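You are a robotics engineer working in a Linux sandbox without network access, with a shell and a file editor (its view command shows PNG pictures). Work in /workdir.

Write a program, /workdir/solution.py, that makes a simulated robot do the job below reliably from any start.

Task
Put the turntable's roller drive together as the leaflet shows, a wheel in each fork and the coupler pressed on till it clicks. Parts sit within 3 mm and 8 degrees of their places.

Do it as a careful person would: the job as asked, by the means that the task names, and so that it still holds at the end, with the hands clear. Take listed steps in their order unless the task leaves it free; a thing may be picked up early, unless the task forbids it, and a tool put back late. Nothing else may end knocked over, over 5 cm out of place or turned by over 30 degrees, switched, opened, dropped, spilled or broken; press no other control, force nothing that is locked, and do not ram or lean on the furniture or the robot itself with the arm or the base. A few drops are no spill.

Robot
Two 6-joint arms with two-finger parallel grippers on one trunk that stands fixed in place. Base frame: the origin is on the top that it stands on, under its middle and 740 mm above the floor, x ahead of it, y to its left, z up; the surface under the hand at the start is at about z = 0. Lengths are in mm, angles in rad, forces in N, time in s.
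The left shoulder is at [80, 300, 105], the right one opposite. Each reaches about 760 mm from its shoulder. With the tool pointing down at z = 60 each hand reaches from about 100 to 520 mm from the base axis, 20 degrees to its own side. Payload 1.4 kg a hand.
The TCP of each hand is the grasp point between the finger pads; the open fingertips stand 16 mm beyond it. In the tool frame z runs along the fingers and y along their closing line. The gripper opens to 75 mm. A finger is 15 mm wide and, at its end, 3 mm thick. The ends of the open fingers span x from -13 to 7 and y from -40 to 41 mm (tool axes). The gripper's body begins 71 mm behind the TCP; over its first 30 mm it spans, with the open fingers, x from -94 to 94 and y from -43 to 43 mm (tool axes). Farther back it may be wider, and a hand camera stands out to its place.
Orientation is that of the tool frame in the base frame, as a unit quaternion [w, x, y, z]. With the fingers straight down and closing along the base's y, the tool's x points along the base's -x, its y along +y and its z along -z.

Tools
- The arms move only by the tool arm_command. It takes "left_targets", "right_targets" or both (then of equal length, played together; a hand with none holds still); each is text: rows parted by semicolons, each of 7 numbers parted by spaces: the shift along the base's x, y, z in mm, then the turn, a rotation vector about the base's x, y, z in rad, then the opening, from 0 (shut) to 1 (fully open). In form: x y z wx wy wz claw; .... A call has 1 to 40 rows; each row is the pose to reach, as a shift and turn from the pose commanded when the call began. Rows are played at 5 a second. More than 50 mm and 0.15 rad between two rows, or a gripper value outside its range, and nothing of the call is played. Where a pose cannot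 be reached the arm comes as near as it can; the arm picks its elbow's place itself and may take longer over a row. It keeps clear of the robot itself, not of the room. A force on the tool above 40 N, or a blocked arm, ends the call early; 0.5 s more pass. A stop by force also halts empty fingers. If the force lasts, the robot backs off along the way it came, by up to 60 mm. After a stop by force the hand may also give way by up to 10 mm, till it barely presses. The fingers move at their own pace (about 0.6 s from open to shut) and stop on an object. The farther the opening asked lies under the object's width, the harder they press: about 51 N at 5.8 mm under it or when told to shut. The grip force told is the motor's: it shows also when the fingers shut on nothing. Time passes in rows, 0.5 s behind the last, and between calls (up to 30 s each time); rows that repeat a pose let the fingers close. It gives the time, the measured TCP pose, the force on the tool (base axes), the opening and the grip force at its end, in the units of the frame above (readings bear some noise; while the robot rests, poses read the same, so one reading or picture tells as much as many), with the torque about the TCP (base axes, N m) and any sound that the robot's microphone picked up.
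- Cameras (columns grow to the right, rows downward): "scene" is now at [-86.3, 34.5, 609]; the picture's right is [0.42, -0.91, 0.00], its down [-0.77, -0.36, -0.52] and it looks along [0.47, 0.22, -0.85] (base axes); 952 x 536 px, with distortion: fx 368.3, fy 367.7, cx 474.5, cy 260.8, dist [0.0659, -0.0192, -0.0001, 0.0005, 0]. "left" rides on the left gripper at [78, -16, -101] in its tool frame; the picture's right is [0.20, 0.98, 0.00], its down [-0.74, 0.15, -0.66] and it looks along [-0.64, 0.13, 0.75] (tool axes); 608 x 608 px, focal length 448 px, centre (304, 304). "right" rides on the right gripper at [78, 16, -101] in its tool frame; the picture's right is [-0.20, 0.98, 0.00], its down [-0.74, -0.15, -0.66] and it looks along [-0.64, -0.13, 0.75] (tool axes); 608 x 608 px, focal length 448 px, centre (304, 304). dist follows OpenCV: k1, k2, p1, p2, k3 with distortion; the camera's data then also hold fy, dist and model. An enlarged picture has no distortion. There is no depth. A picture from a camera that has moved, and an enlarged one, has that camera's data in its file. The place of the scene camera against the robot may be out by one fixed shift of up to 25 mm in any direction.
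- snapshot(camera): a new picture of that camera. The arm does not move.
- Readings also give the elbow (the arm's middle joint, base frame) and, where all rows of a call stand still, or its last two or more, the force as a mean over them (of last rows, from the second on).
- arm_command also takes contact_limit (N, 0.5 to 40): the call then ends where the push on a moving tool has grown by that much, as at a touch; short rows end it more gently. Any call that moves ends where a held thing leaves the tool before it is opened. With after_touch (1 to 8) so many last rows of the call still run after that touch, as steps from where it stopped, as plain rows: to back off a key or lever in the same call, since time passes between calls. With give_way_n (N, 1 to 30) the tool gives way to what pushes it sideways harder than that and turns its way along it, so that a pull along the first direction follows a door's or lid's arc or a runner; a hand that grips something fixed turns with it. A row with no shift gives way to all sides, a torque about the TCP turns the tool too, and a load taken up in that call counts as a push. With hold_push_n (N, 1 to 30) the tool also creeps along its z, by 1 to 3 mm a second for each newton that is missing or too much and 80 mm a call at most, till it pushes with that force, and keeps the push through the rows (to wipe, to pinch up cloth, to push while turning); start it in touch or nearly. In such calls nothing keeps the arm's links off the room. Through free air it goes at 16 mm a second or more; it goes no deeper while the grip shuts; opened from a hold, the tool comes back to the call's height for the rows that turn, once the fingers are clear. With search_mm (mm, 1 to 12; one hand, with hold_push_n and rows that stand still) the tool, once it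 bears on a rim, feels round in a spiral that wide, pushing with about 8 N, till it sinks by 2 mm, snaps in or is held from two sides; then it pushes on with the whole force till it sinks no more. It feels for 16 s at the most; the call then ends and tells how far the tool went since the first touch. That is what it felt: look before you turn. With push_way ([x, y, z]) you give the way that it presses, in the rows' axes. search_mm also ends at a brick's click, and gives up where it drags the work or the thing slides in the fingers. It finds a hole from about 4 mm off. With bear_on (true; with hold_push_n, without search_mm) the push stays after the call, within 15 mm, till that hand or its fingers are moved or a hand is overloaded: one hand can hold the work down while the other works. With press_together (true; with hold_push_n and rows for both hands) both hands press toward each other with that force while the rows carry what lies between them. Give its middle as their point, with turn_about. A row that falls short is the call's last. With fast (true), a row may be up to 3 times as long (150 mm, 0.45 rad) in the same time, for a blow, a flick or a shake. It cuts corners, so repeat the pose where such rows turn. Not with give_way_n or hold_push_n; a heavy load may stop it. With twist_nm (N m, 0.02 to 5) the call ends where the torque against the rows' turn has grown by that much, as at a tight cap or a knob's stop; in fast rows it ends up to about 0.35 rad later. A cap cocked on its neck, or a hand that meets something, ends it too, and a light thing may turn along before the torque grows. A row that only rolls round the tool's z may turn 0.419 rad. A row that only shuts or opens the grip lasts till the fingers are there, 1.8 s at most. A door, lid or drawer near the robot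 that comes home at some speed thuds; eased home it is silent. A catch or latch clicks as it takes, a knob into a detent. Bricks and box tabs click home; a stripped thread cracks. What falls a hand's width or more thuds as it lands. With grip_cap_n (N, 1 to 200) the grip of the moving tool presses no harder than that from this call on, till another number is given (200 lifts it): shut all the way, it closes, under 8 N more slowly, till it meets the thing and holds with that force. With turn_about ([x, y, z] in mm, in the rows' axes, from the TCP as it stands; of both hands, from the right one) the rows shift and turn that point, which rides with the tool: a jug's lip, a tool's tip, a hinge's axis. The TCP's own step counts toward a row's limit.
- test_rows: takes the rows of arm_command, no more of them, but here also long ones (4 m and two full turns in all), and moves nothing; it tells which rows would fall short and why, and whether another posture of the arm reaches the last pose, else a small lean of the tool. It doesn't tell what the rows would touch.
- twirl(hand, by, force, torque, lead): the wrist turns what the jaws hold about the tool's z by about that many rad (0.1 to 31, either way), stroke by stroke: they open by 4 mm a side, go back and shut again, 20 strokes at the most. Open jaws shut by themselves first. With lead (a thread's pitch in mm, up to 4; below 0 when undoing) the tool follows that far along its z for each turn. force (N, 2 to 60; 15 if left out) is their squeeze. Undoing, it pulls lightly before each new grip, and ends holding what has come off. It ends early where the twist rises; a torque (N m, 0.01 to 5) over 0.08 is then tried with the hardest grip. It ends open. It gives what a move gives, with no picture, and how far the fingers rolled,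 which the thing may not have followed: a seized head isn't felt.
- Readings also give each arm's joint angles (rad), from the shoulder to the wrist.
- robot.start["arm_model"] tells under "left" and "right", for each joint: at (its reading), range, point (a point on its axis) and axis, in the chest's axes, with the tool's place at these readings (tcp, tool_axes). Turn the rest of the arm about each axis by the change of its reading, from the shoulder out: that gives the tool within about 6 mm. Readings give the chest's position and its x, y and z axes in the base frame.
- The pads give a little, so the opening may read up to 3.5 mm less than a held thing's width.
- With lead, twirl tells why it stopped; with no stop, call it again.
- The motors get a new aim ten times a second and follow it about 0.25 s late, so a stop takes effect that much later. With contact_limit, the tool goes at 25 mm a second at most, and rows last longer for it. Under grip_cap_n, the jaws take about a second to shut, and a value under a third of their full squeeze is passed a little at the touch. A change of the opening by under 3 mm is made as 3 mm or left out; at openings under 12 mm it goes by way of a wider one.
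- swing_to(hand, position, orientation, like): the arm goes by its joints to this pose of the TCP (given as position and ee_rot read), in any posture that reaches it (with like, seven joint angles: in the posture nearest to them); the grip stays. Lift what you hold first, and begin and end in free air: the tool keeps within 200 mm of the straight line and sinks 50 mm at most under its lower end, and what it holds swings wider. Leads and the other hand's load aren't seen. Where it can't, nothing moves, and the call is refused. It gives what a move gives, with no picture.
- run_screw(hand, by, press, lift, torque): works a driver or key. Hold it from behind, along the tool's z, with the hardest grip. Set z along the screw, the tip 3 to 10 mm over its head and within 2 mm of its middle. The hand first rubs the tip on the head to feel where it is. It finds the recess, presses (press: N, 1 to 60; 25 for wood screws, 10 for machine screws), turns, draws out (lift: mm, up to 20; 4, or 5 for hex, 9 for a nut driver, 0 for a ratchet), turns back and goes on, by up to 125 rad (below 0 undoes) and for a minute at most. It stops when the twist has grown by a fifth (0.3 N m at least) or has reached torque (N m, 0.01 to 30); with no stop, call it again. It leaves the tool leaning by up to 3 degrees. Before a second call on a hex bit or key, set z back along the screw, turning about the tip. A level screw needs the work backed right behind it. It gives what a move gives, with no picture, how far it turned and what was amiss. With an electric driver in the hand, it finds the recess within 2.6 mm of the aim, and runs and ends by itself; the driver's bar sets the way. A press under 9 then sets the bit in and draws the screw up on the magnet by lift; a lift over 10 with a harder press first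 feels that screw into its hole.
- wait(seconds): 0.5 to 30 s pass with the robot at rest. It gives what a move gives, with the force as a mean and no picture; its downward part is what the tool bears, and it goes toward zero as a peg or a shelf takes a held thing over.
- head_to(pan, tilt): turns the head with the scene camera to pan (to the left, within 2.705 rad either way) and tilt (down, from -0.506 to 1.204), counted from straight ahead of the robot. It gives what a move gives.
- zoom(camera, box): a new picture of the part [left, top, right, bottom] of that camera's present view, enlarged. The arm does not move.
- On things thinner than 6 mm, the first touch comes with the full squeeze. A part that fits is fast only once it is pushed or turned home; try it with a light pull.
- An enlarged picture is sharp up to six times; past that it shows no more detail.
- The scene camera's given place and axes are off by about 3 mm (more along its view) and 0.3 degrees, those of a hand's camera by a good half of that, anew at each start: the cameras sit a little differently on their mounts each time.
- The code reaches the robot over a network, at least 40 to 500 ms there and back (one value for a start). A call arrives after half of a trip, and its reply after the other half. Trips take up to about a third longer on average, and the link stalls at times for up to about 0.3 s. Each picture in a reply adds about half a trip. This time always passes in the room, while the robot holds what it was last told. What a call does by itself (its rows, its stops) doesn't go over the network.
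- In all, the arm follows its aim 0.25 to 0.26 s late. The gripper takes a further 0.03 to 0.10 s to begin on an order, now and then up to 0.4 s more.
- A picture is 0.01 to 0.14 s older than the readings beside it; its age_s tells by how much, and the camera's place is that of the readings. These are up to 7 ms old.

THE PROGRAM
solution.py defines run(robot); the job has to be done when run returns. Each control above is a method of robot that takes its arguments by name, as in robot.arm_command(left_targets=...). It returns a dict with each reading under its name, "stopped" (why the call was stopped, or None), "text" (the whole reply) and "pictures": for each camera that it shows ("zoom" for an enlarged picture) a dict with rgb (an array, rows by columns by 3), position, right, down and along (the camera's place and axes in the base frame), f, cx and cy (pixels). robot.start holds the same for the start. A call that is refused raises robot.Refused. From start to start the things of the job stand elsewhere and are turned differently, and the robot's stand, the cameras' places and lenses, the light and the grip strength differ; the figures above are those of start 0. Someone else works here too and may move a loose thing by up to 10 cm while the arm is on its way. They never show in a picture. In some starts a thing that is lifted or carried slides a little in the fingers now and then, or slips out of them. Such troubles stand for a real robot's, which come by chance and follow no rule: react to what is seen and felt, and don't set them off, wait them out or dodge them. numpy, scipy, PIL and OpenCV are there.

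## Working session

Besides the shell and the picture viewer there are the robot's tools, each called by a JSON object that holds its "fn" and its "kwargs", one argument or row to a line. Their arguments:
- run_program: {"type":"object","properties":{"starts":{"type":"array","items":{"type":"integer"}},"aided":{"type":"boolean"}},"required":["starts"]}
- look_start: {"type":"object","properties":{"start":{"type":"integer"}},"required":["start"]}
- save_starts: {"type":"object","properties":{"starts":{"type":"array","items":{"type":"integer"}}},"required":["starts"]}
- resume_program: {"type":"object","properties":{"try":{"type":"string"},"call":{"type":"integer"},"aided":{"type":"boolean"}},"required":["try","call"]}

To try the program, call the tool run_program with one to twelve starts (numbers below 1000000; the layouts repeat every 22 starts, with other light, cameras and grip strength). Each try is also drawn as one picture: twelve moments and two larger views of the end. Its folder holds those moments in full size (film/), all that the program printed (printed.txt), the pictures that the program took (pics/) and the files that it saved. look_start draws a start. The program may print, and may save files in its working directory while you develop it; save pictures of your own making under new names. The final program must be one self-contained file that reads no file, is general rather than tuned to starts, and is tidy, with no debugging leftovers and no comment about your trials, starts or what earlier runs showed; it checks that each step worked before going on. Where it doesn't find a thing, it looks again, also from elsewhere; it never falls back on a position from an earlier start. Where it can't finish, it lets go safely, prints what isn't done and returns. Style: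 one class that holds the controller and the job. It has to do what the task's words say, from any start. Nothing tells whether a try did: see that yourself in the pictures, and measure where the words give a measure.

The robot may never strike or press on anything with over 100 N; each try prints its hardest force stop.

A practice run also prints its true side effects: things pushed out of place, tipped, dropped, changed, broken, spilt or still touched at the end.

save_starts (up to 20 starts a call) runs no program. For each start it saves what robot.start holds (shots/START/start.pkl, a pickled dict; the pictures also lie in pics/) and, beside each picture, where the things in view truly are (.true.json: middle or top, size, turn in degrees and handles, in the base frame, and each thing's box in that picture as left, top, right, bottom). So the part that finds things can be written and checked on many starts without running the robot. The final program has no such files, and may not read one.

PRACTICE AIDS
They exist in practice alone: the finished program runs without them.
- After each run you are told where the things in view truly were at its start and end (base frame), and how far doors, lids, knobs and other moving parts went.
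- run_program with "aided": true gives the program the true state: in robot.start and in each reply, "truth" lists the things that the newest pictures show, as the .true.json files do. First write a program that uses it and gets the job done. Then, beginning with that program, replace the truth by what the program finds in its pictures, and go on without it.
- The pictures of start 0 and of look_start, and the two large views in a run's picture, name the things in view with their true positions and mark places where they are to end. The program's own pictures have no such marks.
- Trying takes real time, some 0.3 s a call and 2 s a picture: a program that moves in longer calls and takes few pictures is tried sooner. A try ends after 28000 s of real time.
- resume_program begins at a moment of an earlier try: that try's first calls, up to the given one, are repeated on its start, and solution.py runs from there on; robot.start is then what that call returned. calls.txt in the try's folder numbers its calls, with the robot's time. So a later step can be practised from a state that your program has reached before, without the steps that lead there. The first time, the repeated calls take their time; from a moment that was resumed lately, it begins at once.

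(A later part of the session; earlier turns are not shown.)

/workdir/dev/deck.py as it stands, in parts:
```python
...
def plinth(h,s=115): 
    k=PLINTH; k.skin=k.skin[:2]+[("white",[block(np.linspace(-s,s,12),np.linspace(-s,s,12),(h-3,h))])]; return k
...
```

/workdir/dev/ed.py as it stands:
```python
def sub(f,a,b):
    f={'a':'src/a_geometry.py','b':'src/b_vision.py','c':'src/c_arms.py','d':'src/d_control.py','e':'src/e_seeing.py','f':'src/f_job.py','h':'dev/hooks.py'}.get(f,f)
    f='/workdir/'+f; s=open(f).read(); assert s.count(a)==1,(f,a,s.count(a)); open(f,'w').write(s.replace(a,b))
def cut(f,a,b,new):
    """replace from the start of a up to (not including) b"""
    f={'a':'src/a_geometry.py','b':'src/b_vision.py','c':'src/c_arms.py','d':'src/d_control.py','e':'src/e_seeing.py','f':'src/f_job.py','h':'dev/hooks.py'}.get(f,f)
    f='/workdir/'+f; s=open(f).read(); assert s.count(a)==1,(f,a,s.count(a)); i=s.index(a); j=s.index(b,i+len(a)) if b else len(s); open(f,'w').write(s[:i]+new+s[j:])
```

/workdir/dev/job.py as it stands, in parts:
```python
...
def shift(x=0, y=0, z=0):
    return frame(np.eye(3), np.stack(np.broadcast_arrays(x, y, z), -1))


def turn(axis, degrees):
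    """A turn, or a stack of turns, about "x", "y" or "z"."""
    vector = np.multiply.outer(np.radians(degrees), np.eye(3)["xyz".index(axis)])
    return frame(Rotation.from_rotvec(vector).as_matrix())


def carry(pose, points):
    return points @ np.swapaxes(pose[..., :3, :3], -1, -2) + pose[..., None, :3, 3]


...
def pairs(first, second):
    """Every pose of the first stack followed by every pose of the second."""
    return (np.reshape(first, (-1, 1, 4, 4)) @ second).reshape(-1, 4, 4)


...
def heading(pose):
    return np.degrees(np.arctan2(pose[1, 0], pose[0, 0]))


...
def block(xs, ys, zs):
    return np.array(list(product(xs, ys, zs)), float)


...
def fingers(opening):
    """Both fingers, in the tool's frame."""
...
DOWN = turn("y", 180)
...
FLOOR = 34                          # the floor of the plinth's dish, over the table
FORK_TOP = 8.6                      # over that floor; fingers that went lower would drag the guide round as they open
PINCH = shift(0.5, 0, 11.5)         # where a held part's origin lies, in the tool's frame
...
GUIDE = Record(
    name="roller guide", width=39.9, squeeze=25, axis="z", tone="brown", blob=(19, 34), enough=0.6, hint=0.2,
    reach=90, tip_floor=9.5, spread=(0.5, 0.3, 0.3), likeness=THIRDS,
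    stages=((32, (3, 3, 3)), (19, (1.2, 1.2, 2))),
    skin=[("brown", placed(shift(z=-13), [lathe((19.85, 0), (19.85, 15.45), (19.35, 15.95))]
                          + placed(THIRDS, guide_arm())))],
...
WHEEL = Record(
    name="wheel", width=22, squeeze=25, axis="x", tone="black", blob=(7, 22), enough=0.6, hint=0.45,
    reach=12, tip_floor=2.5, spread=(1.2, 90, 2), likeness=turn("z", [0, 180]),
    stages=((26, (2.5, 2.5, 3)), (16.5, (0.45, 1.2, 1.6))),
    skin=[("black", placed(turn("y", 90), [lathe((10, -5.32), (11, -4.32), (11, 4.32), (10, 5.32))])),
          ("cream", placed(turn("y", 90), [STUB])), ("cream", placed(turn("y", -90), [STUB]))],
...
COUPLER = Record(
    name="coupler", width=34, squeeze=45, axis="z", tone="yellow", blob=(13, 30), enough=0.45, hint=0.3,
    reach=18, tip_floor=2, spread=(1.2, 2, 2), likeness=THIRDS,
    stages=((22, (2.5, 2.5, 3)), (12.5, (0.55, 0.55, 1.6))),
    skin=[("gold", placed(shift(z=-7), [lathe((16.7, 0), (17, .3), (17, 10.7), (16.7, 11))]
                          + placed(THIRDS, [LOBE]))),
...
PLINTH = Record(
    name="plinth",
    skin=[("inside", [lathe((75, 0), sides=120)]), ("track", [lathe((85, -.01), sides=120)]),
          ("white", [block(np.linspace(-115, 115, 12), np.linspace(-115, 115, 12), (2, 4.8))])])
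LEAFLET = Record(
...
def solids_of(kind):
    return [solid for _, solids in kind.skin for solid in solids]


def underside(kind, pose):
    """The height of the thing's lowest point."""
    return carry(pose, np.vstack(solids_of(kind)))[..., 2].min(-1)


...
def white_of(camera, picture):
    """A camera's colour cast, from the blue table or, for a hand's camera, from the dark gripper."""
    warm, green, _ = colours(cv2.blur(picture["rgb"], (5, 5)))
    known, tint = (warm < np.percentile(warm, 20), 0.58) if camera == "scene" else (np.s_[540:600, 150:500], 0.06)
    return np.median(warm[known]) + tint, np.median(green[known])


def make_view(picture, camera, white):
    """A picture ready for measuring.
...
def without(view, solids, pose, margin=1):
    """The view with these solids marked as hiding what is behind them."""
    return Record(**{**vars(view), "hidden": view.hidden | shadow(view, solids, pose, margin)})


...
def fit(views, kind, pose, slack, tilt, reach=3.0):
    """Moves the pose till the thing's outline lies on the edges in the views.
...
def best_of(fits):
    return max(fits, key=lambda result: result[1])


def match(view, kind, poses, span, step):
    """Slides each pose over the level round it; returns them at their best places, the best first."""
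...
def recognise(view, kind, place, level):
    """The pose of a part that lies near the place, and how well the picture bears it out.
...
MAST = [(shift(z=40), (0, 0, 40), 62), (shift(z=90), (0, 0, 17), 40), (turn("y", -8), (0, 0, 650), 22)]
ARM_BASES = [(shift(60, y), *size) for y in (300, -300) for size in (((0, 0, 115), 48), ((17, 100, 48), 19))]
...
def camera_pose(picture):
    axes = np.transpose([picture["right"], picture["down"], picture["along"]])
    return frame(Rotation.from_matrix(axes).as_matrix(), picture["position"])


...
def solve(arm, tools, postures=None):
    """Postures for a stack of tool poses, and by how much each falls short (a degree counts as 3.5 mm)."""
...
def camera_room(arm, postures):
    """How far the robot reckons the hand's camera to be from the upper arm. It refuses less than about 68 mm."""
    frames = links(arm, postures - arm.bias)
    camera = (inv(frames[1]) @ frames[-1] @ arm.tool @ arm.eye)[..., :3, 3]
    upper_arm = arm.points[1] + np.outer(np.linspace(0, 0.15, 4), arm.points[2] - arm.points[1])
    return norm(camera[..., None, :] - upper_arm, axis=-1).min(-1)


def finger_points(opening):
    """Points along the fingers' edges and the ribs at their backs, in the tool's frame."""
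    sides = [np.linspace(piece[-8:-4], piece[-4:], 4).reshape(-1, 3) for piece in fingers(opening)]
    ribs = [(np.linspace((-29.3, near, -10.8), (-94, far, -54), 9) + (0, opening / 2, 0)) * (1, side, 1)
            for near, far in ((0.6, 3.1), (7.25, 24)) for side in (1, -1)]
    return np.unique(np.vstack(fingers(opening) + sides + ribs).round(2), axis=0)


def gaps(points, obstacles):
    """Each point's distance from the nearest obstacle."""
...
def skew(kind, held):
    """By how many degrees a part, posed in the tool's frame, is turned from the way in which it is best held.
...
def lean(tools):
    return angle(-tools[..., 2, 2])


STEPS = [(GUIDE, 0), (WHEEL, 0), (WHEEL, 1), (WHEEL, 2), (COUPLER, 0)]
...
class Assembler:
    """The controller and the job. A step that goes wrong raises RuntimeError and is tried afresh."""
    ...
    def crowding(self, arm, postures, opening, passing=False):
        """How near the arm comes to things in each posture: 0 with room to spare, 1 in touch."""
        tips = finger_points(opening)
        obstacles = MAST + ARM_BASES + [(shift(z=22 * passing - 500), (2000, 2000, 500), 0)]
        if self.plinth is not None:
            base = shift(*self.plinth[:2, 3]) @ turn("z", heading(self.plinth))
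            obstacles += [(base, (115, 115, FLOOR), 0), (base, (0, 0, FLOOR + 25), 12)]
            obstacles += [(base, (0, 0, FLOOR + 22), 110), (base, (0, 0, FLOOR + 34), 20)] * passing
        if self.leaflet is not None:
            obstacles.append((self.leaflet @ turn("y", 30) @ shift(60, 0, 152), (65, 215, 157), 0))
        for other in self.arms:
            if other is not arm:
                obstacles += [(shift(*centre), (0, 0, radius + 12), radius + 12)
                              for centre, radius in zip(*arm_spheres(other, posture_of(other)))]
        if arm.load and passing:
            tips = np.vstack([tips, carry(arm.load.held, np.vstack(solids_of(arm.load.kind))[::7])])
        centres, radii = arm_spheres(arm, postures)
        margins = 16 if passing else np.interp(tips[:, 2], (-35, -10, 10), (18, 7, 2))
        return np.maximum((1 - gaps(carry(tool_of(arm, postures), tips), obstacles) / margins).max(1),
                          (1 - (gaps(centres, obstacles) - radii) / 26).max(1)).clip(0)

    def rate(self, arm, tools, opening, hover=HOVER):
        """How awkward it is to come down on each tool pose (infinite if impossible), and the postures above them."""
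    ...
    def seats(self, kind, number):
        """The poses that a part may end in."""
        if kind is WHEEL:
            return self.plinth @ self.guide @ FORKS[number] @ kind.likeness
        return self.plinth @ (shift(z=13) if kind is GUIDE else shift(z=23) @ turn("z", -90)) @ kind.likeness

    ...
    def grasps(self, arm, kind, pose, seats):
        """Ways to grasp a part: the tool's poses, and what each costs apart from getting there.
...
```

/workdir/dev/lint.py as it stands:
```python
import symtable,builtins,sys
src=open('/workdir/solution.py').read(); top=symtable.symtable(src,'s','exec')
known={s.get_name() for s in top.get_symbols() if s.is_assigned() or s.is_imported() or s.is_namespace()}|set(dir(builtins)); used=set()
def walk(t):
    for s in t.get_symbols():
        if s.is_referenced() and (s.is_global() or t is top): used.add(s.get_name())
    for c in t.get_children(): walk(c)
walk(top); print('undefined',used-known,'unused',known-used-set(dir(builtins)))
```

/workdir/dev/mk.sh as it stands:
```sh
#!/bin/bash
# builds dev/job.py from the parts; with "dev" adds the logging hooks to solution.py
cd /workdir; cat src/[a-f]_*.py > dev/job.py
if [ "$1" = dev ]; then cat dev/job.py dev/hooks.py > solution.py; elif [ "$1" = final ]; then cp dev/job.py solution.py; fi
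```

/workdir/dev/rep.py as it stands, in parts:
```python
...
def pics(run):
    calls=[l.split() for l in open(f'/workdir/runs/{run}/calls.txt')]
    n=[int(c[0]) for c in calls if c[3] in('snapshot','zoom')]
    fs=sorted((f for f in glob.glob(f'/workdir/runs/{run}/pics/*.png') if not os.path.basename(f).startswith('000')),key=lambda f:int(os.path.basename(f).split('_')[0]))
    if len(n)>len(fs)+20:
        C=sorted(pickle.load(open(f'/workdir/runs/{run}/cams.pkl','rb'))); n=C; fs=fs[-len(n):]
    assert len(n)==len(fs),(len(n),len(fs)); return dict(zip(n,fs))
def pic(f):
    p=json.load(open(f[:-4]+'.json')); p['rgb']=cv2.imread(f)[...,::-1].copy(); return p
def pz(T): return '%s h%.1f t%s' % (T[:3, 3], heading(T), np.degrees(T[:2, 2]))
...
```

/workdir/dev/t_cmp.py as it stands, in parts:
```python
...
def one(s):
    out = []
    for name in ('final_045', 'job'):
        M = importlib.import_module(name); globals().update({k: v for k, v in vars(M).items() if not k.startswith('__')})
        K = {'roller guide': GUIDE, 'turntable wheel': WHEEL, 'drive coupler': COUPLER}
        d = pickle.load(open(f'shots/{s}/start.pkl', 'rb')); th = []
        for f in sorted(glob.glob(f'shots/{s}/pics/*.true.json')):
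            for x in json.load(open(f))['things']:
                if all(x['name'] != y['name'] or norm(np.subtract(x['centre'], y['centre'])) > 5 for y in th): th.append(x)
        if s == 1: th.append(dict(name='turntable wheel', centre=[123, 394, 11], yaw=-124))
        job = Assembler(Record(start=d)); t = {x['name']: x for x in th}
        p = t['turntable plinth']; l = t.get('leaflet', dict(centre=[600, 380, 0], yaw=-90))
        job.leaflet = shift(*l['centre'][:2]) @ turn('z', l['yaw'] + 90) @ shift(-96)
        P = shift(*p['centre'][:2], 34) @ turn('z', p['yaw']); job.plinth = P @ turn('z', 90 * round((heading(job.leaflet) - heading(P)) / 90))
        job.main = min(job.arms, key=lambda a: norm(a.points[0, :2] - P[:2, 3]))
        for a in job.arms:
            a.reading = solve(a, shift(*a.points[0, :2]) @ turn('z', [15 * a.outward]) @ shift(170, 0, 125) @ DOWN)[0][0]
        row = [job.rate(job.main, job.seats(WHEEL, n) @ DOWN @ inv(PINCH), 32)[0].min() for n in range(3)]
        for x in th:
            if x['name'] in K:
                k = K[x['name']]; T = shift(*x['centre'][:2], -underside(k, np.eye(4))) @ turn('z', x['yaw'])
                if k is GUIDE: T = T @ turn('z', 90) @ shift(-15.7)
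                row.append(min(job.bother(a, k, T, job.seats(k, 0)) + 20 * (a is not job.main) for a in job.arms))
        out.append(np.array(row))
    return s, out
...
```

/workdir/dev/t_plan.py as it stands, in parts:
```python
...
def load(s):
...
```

View /workdir/dev/a.png

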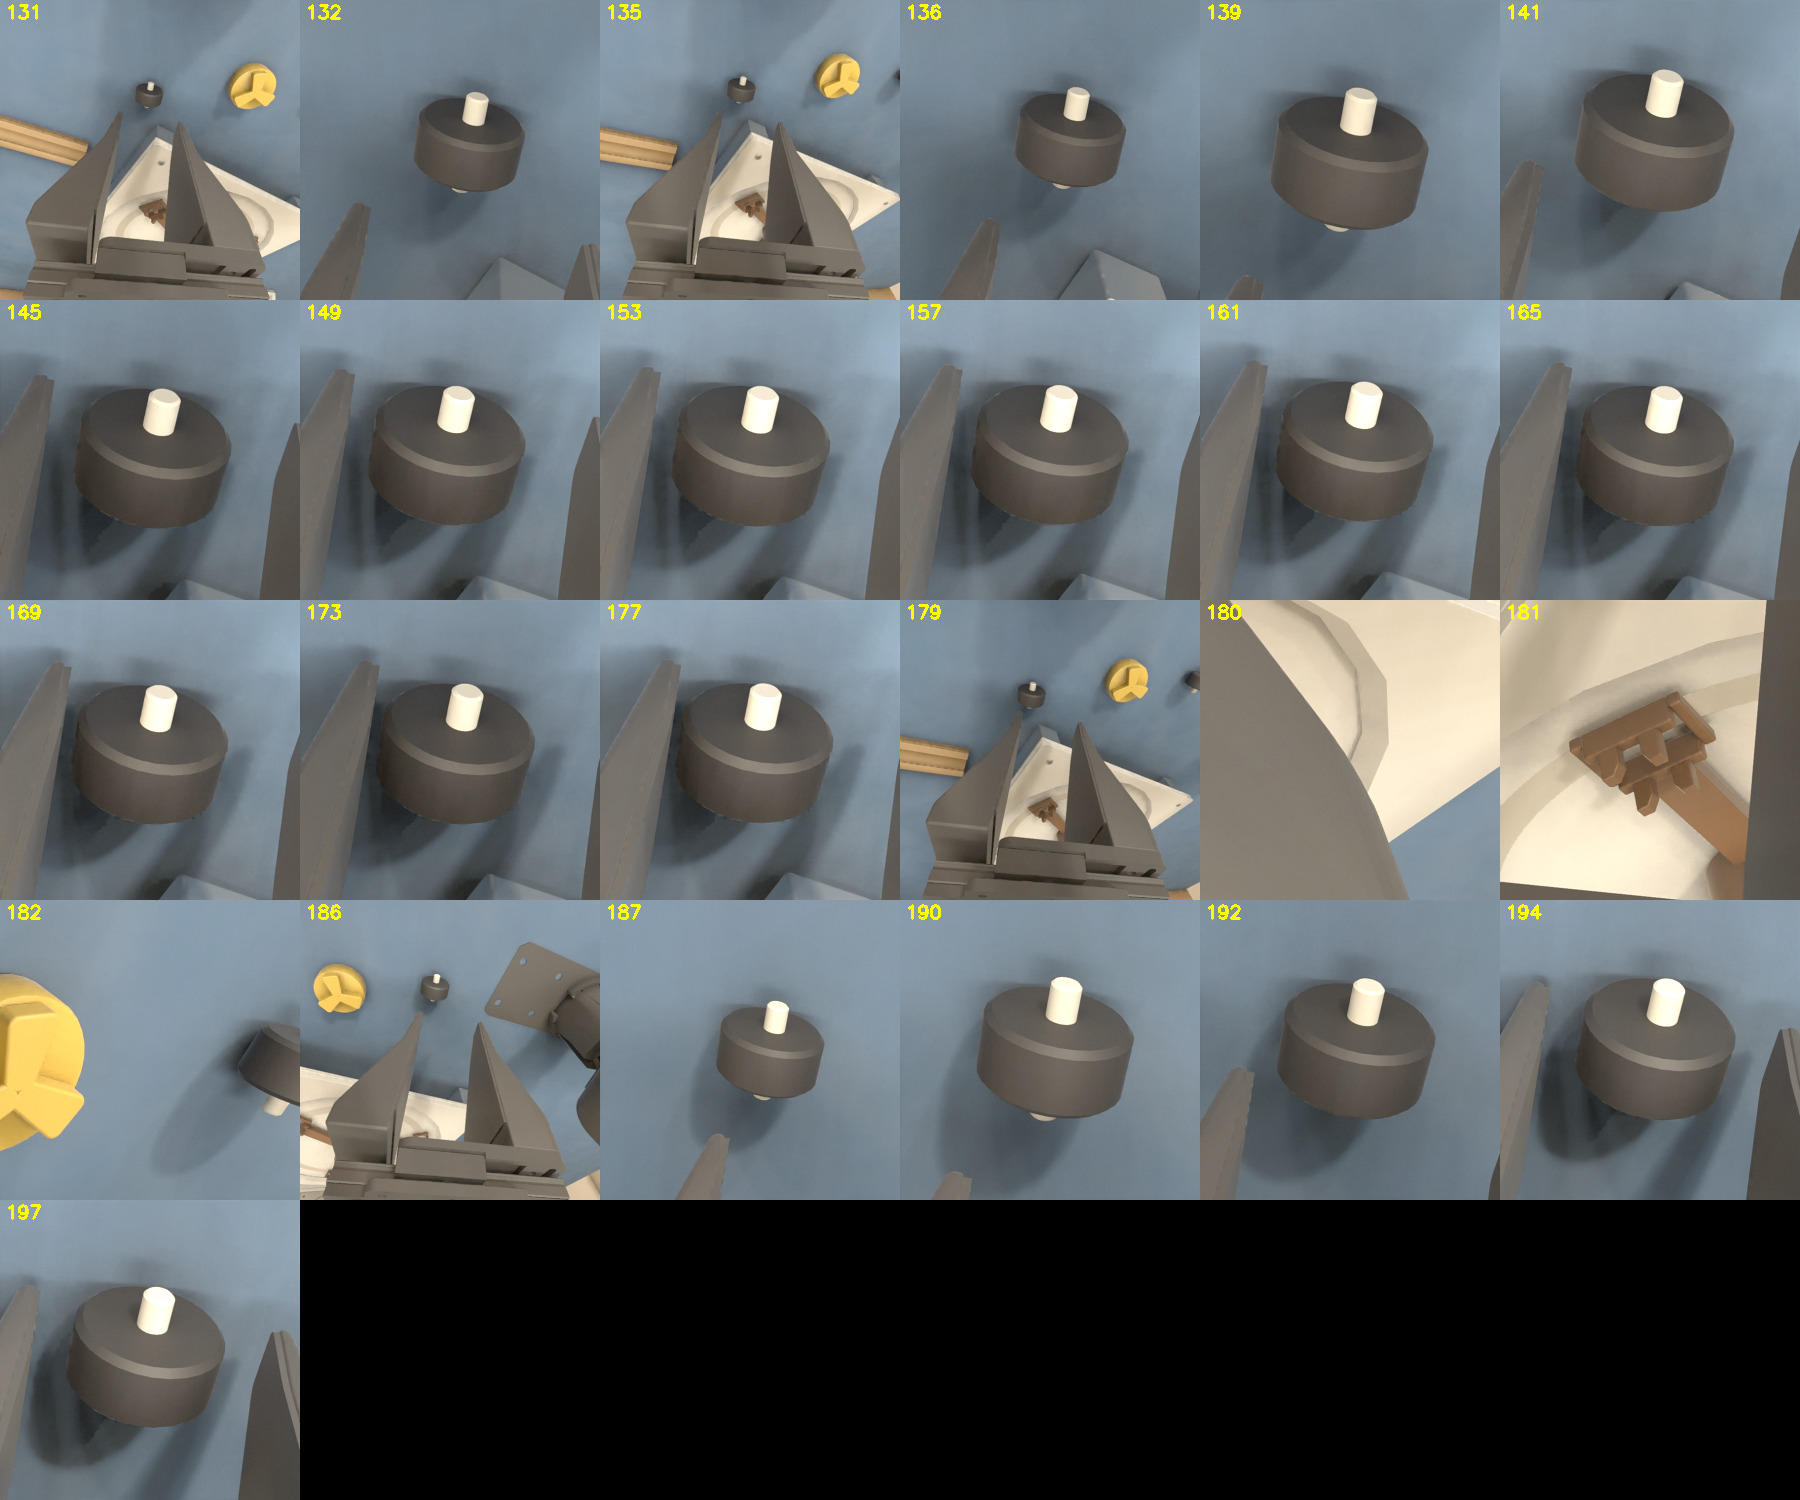

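```bash
cd /workdir && . dev/env && cat > dev/t_rim.py <<'E'
from rep import *
P=pics('054_start8809')
d=pickle.load(open('shots/9/start.pkl','rb')); job=Assembler(Record(start=d)); arm=job.main
white=white_of('left',pic(P[135]))
# camera-relative poses of plinth and wheel in picture 135, wheel in 177
v=make_view(pic(P[135]),camera_pose(pic(P[135])),white)
v2=without(v,fingers(35),v.camera@inv(arm.eye),4); v2=without(v2,[block((-40,40),(19,40),(50,))],v.camera,0)
tr=match(v2,PLINTH,shift(z=np.arange(-15,16,5))@shift(295,119,34)@turn('z',-9),40,2.5)[:3]
pl,s=best_of(fit([v2],PLINTH,t,8,4,reach=8) for t in tr); print('plinth',pz(pl),s)
z=make_view(pic(P[136]),camera_pose(pic(P[136])),white); w,s=recognise(z,WHEEL,np.array([141,8,10.]),0); print('wheel',pz(w),s)
for c in (145,161,177):
    z=make_view(pic(P[c]),camera_pose(pic(P[c])),white); w2,s=fit([z],WHEEL,w,3,2); 
    tool=shift(*(w-w2)[:3,3])@z.camera@inv(arm.eye)
    pts=carry(tool,finger_points(35)); 
    for top in (0,4.8):
        g=gaps(pts,[(pl@shift(z=-34),(115,115,34+top),0)]); print(c,s.round(2),'top',top,'gap',g.min().round(1),finger_points(35)[g.argmin()], 'wheel in tool',(inv(tool)@w)[:3,3])
E
python dev/t_rim.py
```

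```text
plinth [284.55 105.12  37.06] h-9.4 t[-0.83  2.82] 0.7610062893081762
wheel [133.96  -2.18  15.55] h12.1 t[1.81 0.03] 0.9907834101382489
145 0.94 top 0 gap 2.5 [-29.3  18.1 -10.8] wheel in tool [-4.62 -2.41 14.16]
145 0.94 top 4.8 gap 0.0 [-29.3  18.1 -10.8] wheel in tool [-4.62 -2.41 14.16]
161 0.92 top 0 gap 1.4 [-29.3  18.1 -10.8] wheel in tool [-5.22 -3.89 12.62]
161 0.92 top 4.8 gap 0.0 [-29.3  18.1 -10.8] wheel in tool [-5.22 -3.89 12.62]
177 0.92 top 0 gap 0.7 [-29.3  18.1 -10.8] wheel in tool [-5.27 -5.75 11.46]
177 0.92 top 4.8 gap 0.0 [-29.3  18.1 -10.8] wheel in tool [-5.27 -5.75 11.46]
```

```bash
cd /workdir && . dev/env && cp solution.py dev/final_054.py && rm -rf dev/src_054 && cp -r src dev/src_054 && python - <<'E'
from ed import *
sub('d',"""            obstacles += [(base, (115, 115, FLOOR), 0), (base, (0, 0, FLOOR + 25), 12)]
""","""            obstacles += [(base, (115, 115, FLOOR), 0), (base, (0, 0, FLOOR + 25), 12)]
            obstacles += [(base @ side @ shift(107), (8, 115, FLOOR + RIM), 0) for side in turn("z", [0, 90, 180, 270])]
""")
sub('a',"""FORK_TOP = 8.6                      # over that floor;""","""RIM = 4.8                           # over that floor
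FORK_TOP = 8.6                      # over that floor;""")
sub('a',"np.linspace(-115, 115, 12), (2, 4.8))","np.linspace(-115, 115, 12), (2, RIM))")
E
dev/mk.sh; awk 'length>120' dev/job.py; sed -i "s/('final_045', 'job')/('final_054', 'job')/" dev/t_cmp.py; python dev/t_cmp.py
cat > dev/t_rim2.py <<'E'
import pickle, importlib, numpy as np
from multiprocessing import Pool
def one(a):
    name,s,pl,w=a
    M = importlib.import_module(name); globals().update({k: v for k, v in vars(M).items() if not k.startswith('__')})
    d=pickle.load(open(f'shots/{s}/start.pkl','rb')); job=Assembler(Record(start=d)); arm=job.main
    job.plinth=shift(*pl[:2],34)@turn('z',pl[2])
    for a in job.arms: a.reading = solve(a, shift(*a.points[0, :2]) @ turn('z', [15 * a.outward]) @ shift(170, 0, 125) @ DOWN)[0][0]
    T=shift(*w[:2],11)@turn('z',w[2]); tools,c=job.grasps(arm,WHEEL,T,job.seats(WHEEL,1)); c=c+job.rate(arm,tools,35)[0]
    out=[]
    for k in np.argsort(c)[:3]:
        g=gaps(carry(tools[k],finger_points(35)),[(job.plinth@shift(z=-34),(115,115,38.8),0)]).min()
        out.append('cost %.0f lean %.0f skew %.0f gap %.1f'%(c[k],lean(tools[k]),skew(WHEEL,inv(tools[k])@T),g))
    return name,s,out
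if __name__=='__main__':
    for r in Pool(4).map(one,[(n,*c) for c in ((9,(295,119,-9),(141,8,12)),(1,(323,360,10),(123,394,-124)),(21,(289,331,2),(310,166,-76)),(6,(319,-170,43),(399,-317,-93))) [:3] for n in ('final_054','job')]): print(r)
E
python dev/t_rim2.py
```

```text
0 [ 0.  1.  1.  3.  1.  0. 17.  2.] same
1 [  0.   1.   1.   3.   2.   0.   0. 146.] [  0.   1.   1.   3.   2.   0.   0. 153.]
2 [ 0.  1.  1.  3.  0.  2.  0. 26.] same
3 [ 0.  1.  1.  3. 44. 52.  1.  0.] same
4 [ 0.  1.  2.  3. 37.  0.  0. 70.] same
5 [ 0.  1.  2.  3. 71.  3.  0.  0.] same
6 [ 0.  1.  2.  3. 19.  2.  0.] same
7 [ 0.  1.  2.  3.  1. 19.  0.  0.] same
8 [ 0.  1.  1.  3.  1. 12.  1.  5.] same
9 [ 0.  1.  2.  3. 14.  8. 33.  0.] same
10 [  0.   0.   1.   3. 101.   0.   5. 197.] same
11 [0. 1. 2. 3. 9. 0. 1. 0.] same
12 [0. 1. 2. 3. 2. 0. 1. 0.] same
13 [0. 1. 1. 3. 2. 0. 0. 0.] same
14 [ 0.  1.  2.  3.  1.  3. 36. 49.] [ 0.  1.  2.  3.  1.  9. 36. 49.]
15 [0. 2. 1. 3. 0. 0. 4. 0.] same
16 [0. 1. 2. 3. 0. 1. 3. 2.] same
17 [ 1.  0.  2.  3. 21. 48. 70. 23.] same
18 [  0.   2.   1.   3.   2. 152.   0.   6.] same
19 [ 0.  0.  1.  3.  1. 27.  2.  1.] same
20 [0. 1. 2. 3. 2. 0. 2. 0.] same
21 [ 0.  2.  1.  3.  1. 52.  1.  0.] same
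('final_054', 9, ['cost 39 lean 15 skew 15 gap 10.7', 'cost 47 lean 12 skew 8 gap 0.9', 'cost 55 lean 18 skew 15 gap 10.1'])
('job', 9, ['cost 39 lean 15 skew 15 gap 10.7', 'cost 57 lean 18 skew 15 gap 10.1', 'cost 59 lean 18 skew 15 gap 12.2'])
('final_054', 1, ['cost 147 lean 19 skew 31 gap 6.9', 'cost 153 lean 20 skew 30 gap 12.6', 'cost 156 lean 11 skew 31 gap 9.5'])
('job', 1, ['cost 153 lean 20 skew 30 gap 12.6', 'cost 156 lean 11 skew 31 gap 9.5', 'cost 160 lean 19 skew 31 gap 6.9'])
('final_054', 21, ['cost 2 lean 0 skew 0 gap 38.5', 'cost 10 lean 8 skew 8 gap 40.2', 'cost 11 lean 8 skew 8 gap 34.1'])
('job', 21, ['cost 2 lean 0 skew 0 gap 38.5', 'cost 10 lean 8 skew 8 gap 40.2', 'cost 11 lean 8 skew 8 gap 34.1'])
```

```bash
cd /workdir && . dev/env && cat dev/t_fuzz.py; sed -n 1,60p dev/t_near.py; nproc
```

```text
# planning on odd part poses, with a stub robot: nothing but RuntimeError may be raised
import pickle, traceback, warnings, collections, sys
warnings.simplefilter('error')
from job import *
import job
start = pickle.load(open('/workdir/shots/9/start.pkl','rb'))
class Stub:
    class Refused(Exception): pass
    start = start
rng = np.random.default_rng(int(sys.argv[1]) if len(sys.argv) > 1 else 0)
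J = Assembler(Stub); J.plinth = shift(330, 200, FLOOR); J.leaflet = shift(520, 240)
J.travel = lambda arm, goal, beyond=(): True
J.reach = J.follow = lambda *a, **k: None
J.release = lambda arm: None
sc = start['pictures']['scene']; view = make_view(sc, camera_pose(sc), J.white['scene'])
J.survey = lambda pan: view
C = collections.Counter()
for n in range(240):
    kind = (WHEEL, WHEEL, COUPLER, GUIDE)[n % 4]; arm = J.arms[n % 7 == 0]
    R = Rotation.random(random_state=rng).as_matrix()
    pose = frame(R, (rng.uniform(-100, 750), rng.uniform(-700, 700), 0))
    if n % 3 == 0: pose = shift(*pose[:3, 3]) @ turn('z', rng.uniform(0, 360)) @ turn('y', rng.choice([0, 90, -90, 180, 56, 89, 107]))
    pose = shift(z=rng.choice([0, 34, -15]) - underside(kind, pose)) @ pose
    try:
        stage = 'grasp'; arm.load = None
        if kind is WHEEL: pose = squared(pose, (0, 0, 1))
        seats = J.seats(kind, 0); J.bother(arm, kind, pose, seats)
        tools, costs = J.grasps(arm, kind, pose, seats); C['empty'] += not len(tools)
        change = np.abs(solve(arm, shift(z=HOVER) @ tools)[0] - posture_of(arm))
        best = J.visit(arm, tools, extra=costs + 2 * change[:, 5] + 8 * (change.max(1) > 0.2))
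        stage = 'set_down'
        held = inv(tools[best]) @ pose
        arm.load = Record(kind=kind, held=pinched(kind, held), source=tools[best]); J.set_down(arm); C['ok'] += 1
    except RuntimeError: C['trouble ' + stage] += 1
    except Exception as e:
        C['CRASH %s %s %s' % (stage, kind.name, repr(e)[:70])] += 1
        if sum(v for k, v in C.items() if k.startswith('CRASH')) < 4: traceback.print_exc(limit=-3)
print(C)
import sys, pickle, json, glob, numpy as np
from multiprocessing import Pool
from job import *
d = pickle.load(open('shots/1/start.pkl', 'rb'))
job = Assembler(Record(start=d)); job.plinth = shift(323, 360, 34) @ turn('z', 10); job.leaflet = shift(589, 344) @ shift(-96)
for a in job.arms: a.reading = solve(a, shift(*a.points[0, :2]) @ turn('z', [15 * a.outward]) @ shift(170, 0, 125) @ DOWN)[0][0]
arm = job.arms[0]
def ok(pose, tw):
    holds = pairs(pairs(turn('x', np.arange(0, 360, 10)), turn('z', tw)), turn("y", np.arange(-180, 180, 7.5)))
    tools = pose @ holds @ DOWN @ inv(PINCH)
    tools = tools[(lean(tools) < 48) & (np.abs(tools[:, 2, 1]) < 0.37)]
    tips = carry(tools, finger_points(34))[..., 2].min(1)
    lift = (2.5 - tips).clip(0); tools = shift(z=lift[lift < 5]) @ tools[lift < 5]
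    c, high = job.rate(arm, tools, 35)
    f = np.isfinite(c)
    if not f.any(): return 0
    low = solve(arm, tools[f], high[f])[0]
    g = gaps(carry(tools[f], finger_points(35)), ARM_BASES[:1]).min(1)
    return int(((camera_room(arm, low) > 66) & (g > 15)).any())
def one(r):
    out = []
    for b in (-50, -25, 0, 25, 50):
        for y in range(0, 180, 20):
            pose = shift(60, 300) @ turn('z', b) @ shift(r, 0, 11) @ turn('z', y)
            a = ok(pose, np.arange(-45, 46, 15)); out.append((a, a or ok(pose, [90])))
    return r, np.mean(out, 0).round(2)
if __name__ == '__main__':
    with Pool(4) as p:
        for x in p.imap(one, (60, 70, 80, 90, 100, 110, 120, 130)): print(x)
1
```

```bash
cd /workdir && . dev/env && cat > dev/t_mc.py <<'E'
# how often does a random move of the plinth or of a part leave the planner without a way?
import sys, pickle, json, glob, numpy as np
from job import *
K = {'roller guide': GUIDE, 'turntable wheel': WHEEL, 'drive coupler': COUPLER}
rng=np.random.default_rng(1)
def load(s):
    d = pickle.load(open(f'shots/{s}/start.pkl', 'rb')); th = []
    for f in sorted(glob.glob(f'shots/{s}/pics/*.true.json')):
        for x in json.load(open(f))['things']:
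            if all(x['name'] != y['name'] or norm(np.subtract(x['centre'], y['centre'])) > 5 for y in th): th.append(x)
    if s == 1: th.append(dict(name='turntable wheel', centre=[123, 394, 11], yaw=-124))
    t = {x['name']: x for x in th}; p = t['turntable plinth']; l = t.get('leaflet', dict(centre=[600, 380, 0], yaw=-90))
    L = shift(*l['centre'][:2]) @ turn('z', l['yaw'] + 90) @ shift(-96)
    P = shift(*p['centre'][:2], 34) @ turn('z', p['yaw']); P = P @ turn('z', 90 * round((heading(L) - heading(P)) / 90))
    parts=[]
    for x in th:
        if x['name'] in K:
            k = K[x['name']]; T = shift(*x['centre'][:2], -underside(k, np.eye(4))) @ turn('z', x['yaw'])
            parts.append((k, T @ turn('z', 90) @ shift(-15.7) if k is GUIDE else T))
    return d,L,P,parts
def feasible(job,arm,k,T):
    tools,c=job.grasps(arm,k,T,job.seats(k,0))
    if not len(tools): return np.inf
    r,high=job.rate(arm,tools,k.width+12); f=np.isfinite(r)
    if not f.any(): return np.inf
    low=solve(arm,tools[f],high[f])[0]
    ok=(camera_room(arm,low)>66)&(gaps(carry(tools[f],finger_points(k.width+12)),ARM_BASES[::2]).min(1)>15)
    return (c+r)[f][ok].min(initial=np.inf)
BASES=[(shift(60,y),(36,100,50),0) for y in (300,-300)]+[MAST[0]]
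sq=np.vstack([block(np.linspace(-115,115,24),(-115,115),(-20,)),block((-115,115),np.linspace(-115,115,24),(-20,))])
n=bad=0
for rep in range(int(sys.argv[2])):
  for s in range(22):
    d,L,P,parts=load(s); job=Assembler(Record(start=d)); job.leaflet=L
    for a in job.arms: a.reading = solve(a, shift(*a.points[0, :2]) @ turn('z', [15 * a.outward]) @ shift(170, 0, 125) @ DOWN)[0][0]
    leaf=(L@shift(96),(96,210,50),0)
    for _ in range(200):
        a=rng.uniform(0,2*np.pi); m=shift(*(rng.uniform(40,100)*np.array([np.cos(a),np.sin(a)])))
        if sys.argv[1]=='plinth':
            Q=m@P; todo=parts
            if gaps(carry(Q,sq),BASES+[leaf]).min()>10 and all(gaps(carry(T,np.vstack(solids_of(k))),[(Q,(115,115,50),0)]).min()>15 for k,T in parts): break
        else:
            i=rng.integers(len(parts)); k,T=parts[i]; Q=P; todo=[(k,m@T)]
            pts=carry(m@T,np.vstack(solids_of(k)))
            if gaps(pts,BASES+[leaf,(P,(115,115,50),0)]).min()>15 and pts[:,0].min()>-60: break
    else: continue
    job.plinth=Q; job.main=min(job.arms,key=lambda a:norm(a.points[0,:2]-Q[:2,3])); n+=1; why=[]
    if sys.argv[1]=='plinth':
        for k,j in STEPS:
            tools=pairs(job.seats(k,j),turn(k.axis,np.arange(0,360,20) if k is not WHEEL else [-16,-8,0,8,16])); tools=pairs(tools,turn('y',[-15,-7.5,0,7.5,15]))@DOWN@inv(PINCH)
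            r,high=job.rate(job.main,tools,k.width); f=np.isfinite(r)
            if not f.any() or camera_room(job.main,solve(job.main,tools[f],high[f])[0]).max()<68: why.append(('seat',k.name,j))
    for k,T in todo:
        if all(np.isinf(feasible(job,a,k,T)) for a in sorted(job.arms,key=lambda a:a is not job.main)): why.append((k.name,T[:2,3].round(),'gap %.0f'%gaps(T[:3,3],[(Q,(115,115,50),0)])))
    if why: bad+=1; print(s,Q[:2,3].round(),why,flush=True)
print(bad,'of',n)
E
time python dev/t_mc.py plinth 6; time python dev/t_mc.py part 20
```

```text
0 of 127
1 [323. 360.] [('wheel', array([137., 308.]), 'gap 78')]
1 [323. 360.] [('wheel', array([124., 334.]), 'gap 85')]
10 [ 302. -223.] [('coupler', array([ 725., -427.]), 'gap 340')]
3 of 440
real	4m13.298s
user	4m8.575s
sys	0m0.819s

real	2m40.992s
user	2m36.684s
sys	0m2.103s
```

```bash
cd /workdir && . dev/env && dev/mk.sh final && python dev/lint.py && python dev/t_fuzz.py 3 | tail -5; diff solution.py dev/final_054.py
```

```text
undefined set() unused {'run'}
Counter({'trouble grasp': 166, 'CRASH set_down wheel AttributeError("type object \'Stub\' has no attribute \'arm_command\'")': 33, 'CRASH set_down roller guide AttributeError("type object \'Stub\' has no attribute \'arm_command\'")': 21, 'CRASH set_down coupler AttributeError("type object \'Stub\' has no attribute \'arm_command\'")': 18, 'empty': 4, 'CRASH set_down wheel AttributeError("type object \'Stub\' has no attribute \'swing_to\'")': 2})
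106d105
< RIM = 4.8                           # over that floor
144c143
<           ("white", [block(np.linspace(-115, 115, 12), np.linspace(-115, 115, 12), (2, RIM))])])
---
>           ("white", [block(np.linspace(-115, 115, 12), np.linspace(-115, 115, 12), (2, 4.8))])])
726d724
<             obstacles += [(base @ side @ shift(107), (8, 115, FLOOR + RIM), 0) for side in turn("z", [0, 90, 180, 270])]Exception ignored in: <_io.FileIO name='/workdir/shots/9/start.pkl' mode='rb' closefd=True>
Traceback (most recent call last):
  File "/workdir/dev/t_fuzz.py", line 6, in <module>
    start = pickle.load(open('/workdir/shots/9/start.pkl','rb'))
ResourceWarning: unclosed file <_io.BufferedReader name='/workdir/shots/9/start.pkl'>
Traceback (most recent call last):
  File "/workdir/dev/job.py", line 1174, in set_down
    self.drive(arm, posture_of(arm)[None])          # takes the push off before the fingers open
    ~~~~~~~~~~^^^^^^^^^^^^^^^^^^^^^^^^^^^^
  File "/workdir/dev/job.py", line 663, in drive
    self.send(arm, self.steps_to(arm, commands), commands[-1])
                   ~~~~~~~~~~~~~^^^^^^^^^^^^^^^
  File "/workdir/dev/job.py", line 640, in steps_to
    self.read(self.robot.swing_to(
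              ^^^^^^^^^^^^^^^^^^^
AttributeError: type object 'Stub' has no attribute 'swing_to'
Traceback (most recent call last):
  File "/workdir/dev/job.py", line 1174, in set_down
    self.drive(arm, posture_of(arm)[None])          # takes the push off before the fingers open
    ~~~~~~~~~~^^^^^^^^^^^^^^^^^^^^^^^^^^^^
  File "/workdir/dev/job.py", line 663, in drive
    self.send(arm, self.steps_to(arm, commands), commands[-1])
                   ~~~~~~~~~~~~~^^^^^^^^^^^^^^^
  File "/workdir/dev/job.py", line 640, in steps_to
    self.read(self.robot.swing_to(
              ^^^^^^^^^^^^^^^^^^^
AttributeError: type object 'Stub' has no attribute 'swing_to'
Traceback (most recent call last):
  File "/workdir/dev/job.py", line 1174, in set_down
    self.drive(arm, posture_of(arm)[None])          # takes the push off before the fingers open
    ~~~~~~~~~~^^^^^^^^^^^^^^^^^^^^^^^^^^^^
  File "/workdir/dev/job.py", line 663, in drive
    self.send(arm, self.steps_to(arm, commands), commands[-1])
    ~~~~~~~~~^^^^^^^^^^^^^^^^^^^^^^^^^^^^^^^^^^^^^^^^^^^^^^^^^
  File "/workdir/dev/job.py", line 647, in send
    reply = self.robot.arm_command(**self.rows_for(arm, steps), **options)
            ^^^^^^^^^^^^^^^^^^^^^^
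AttributeError: type object 'Stub' has no attribute 'arm_command'
```

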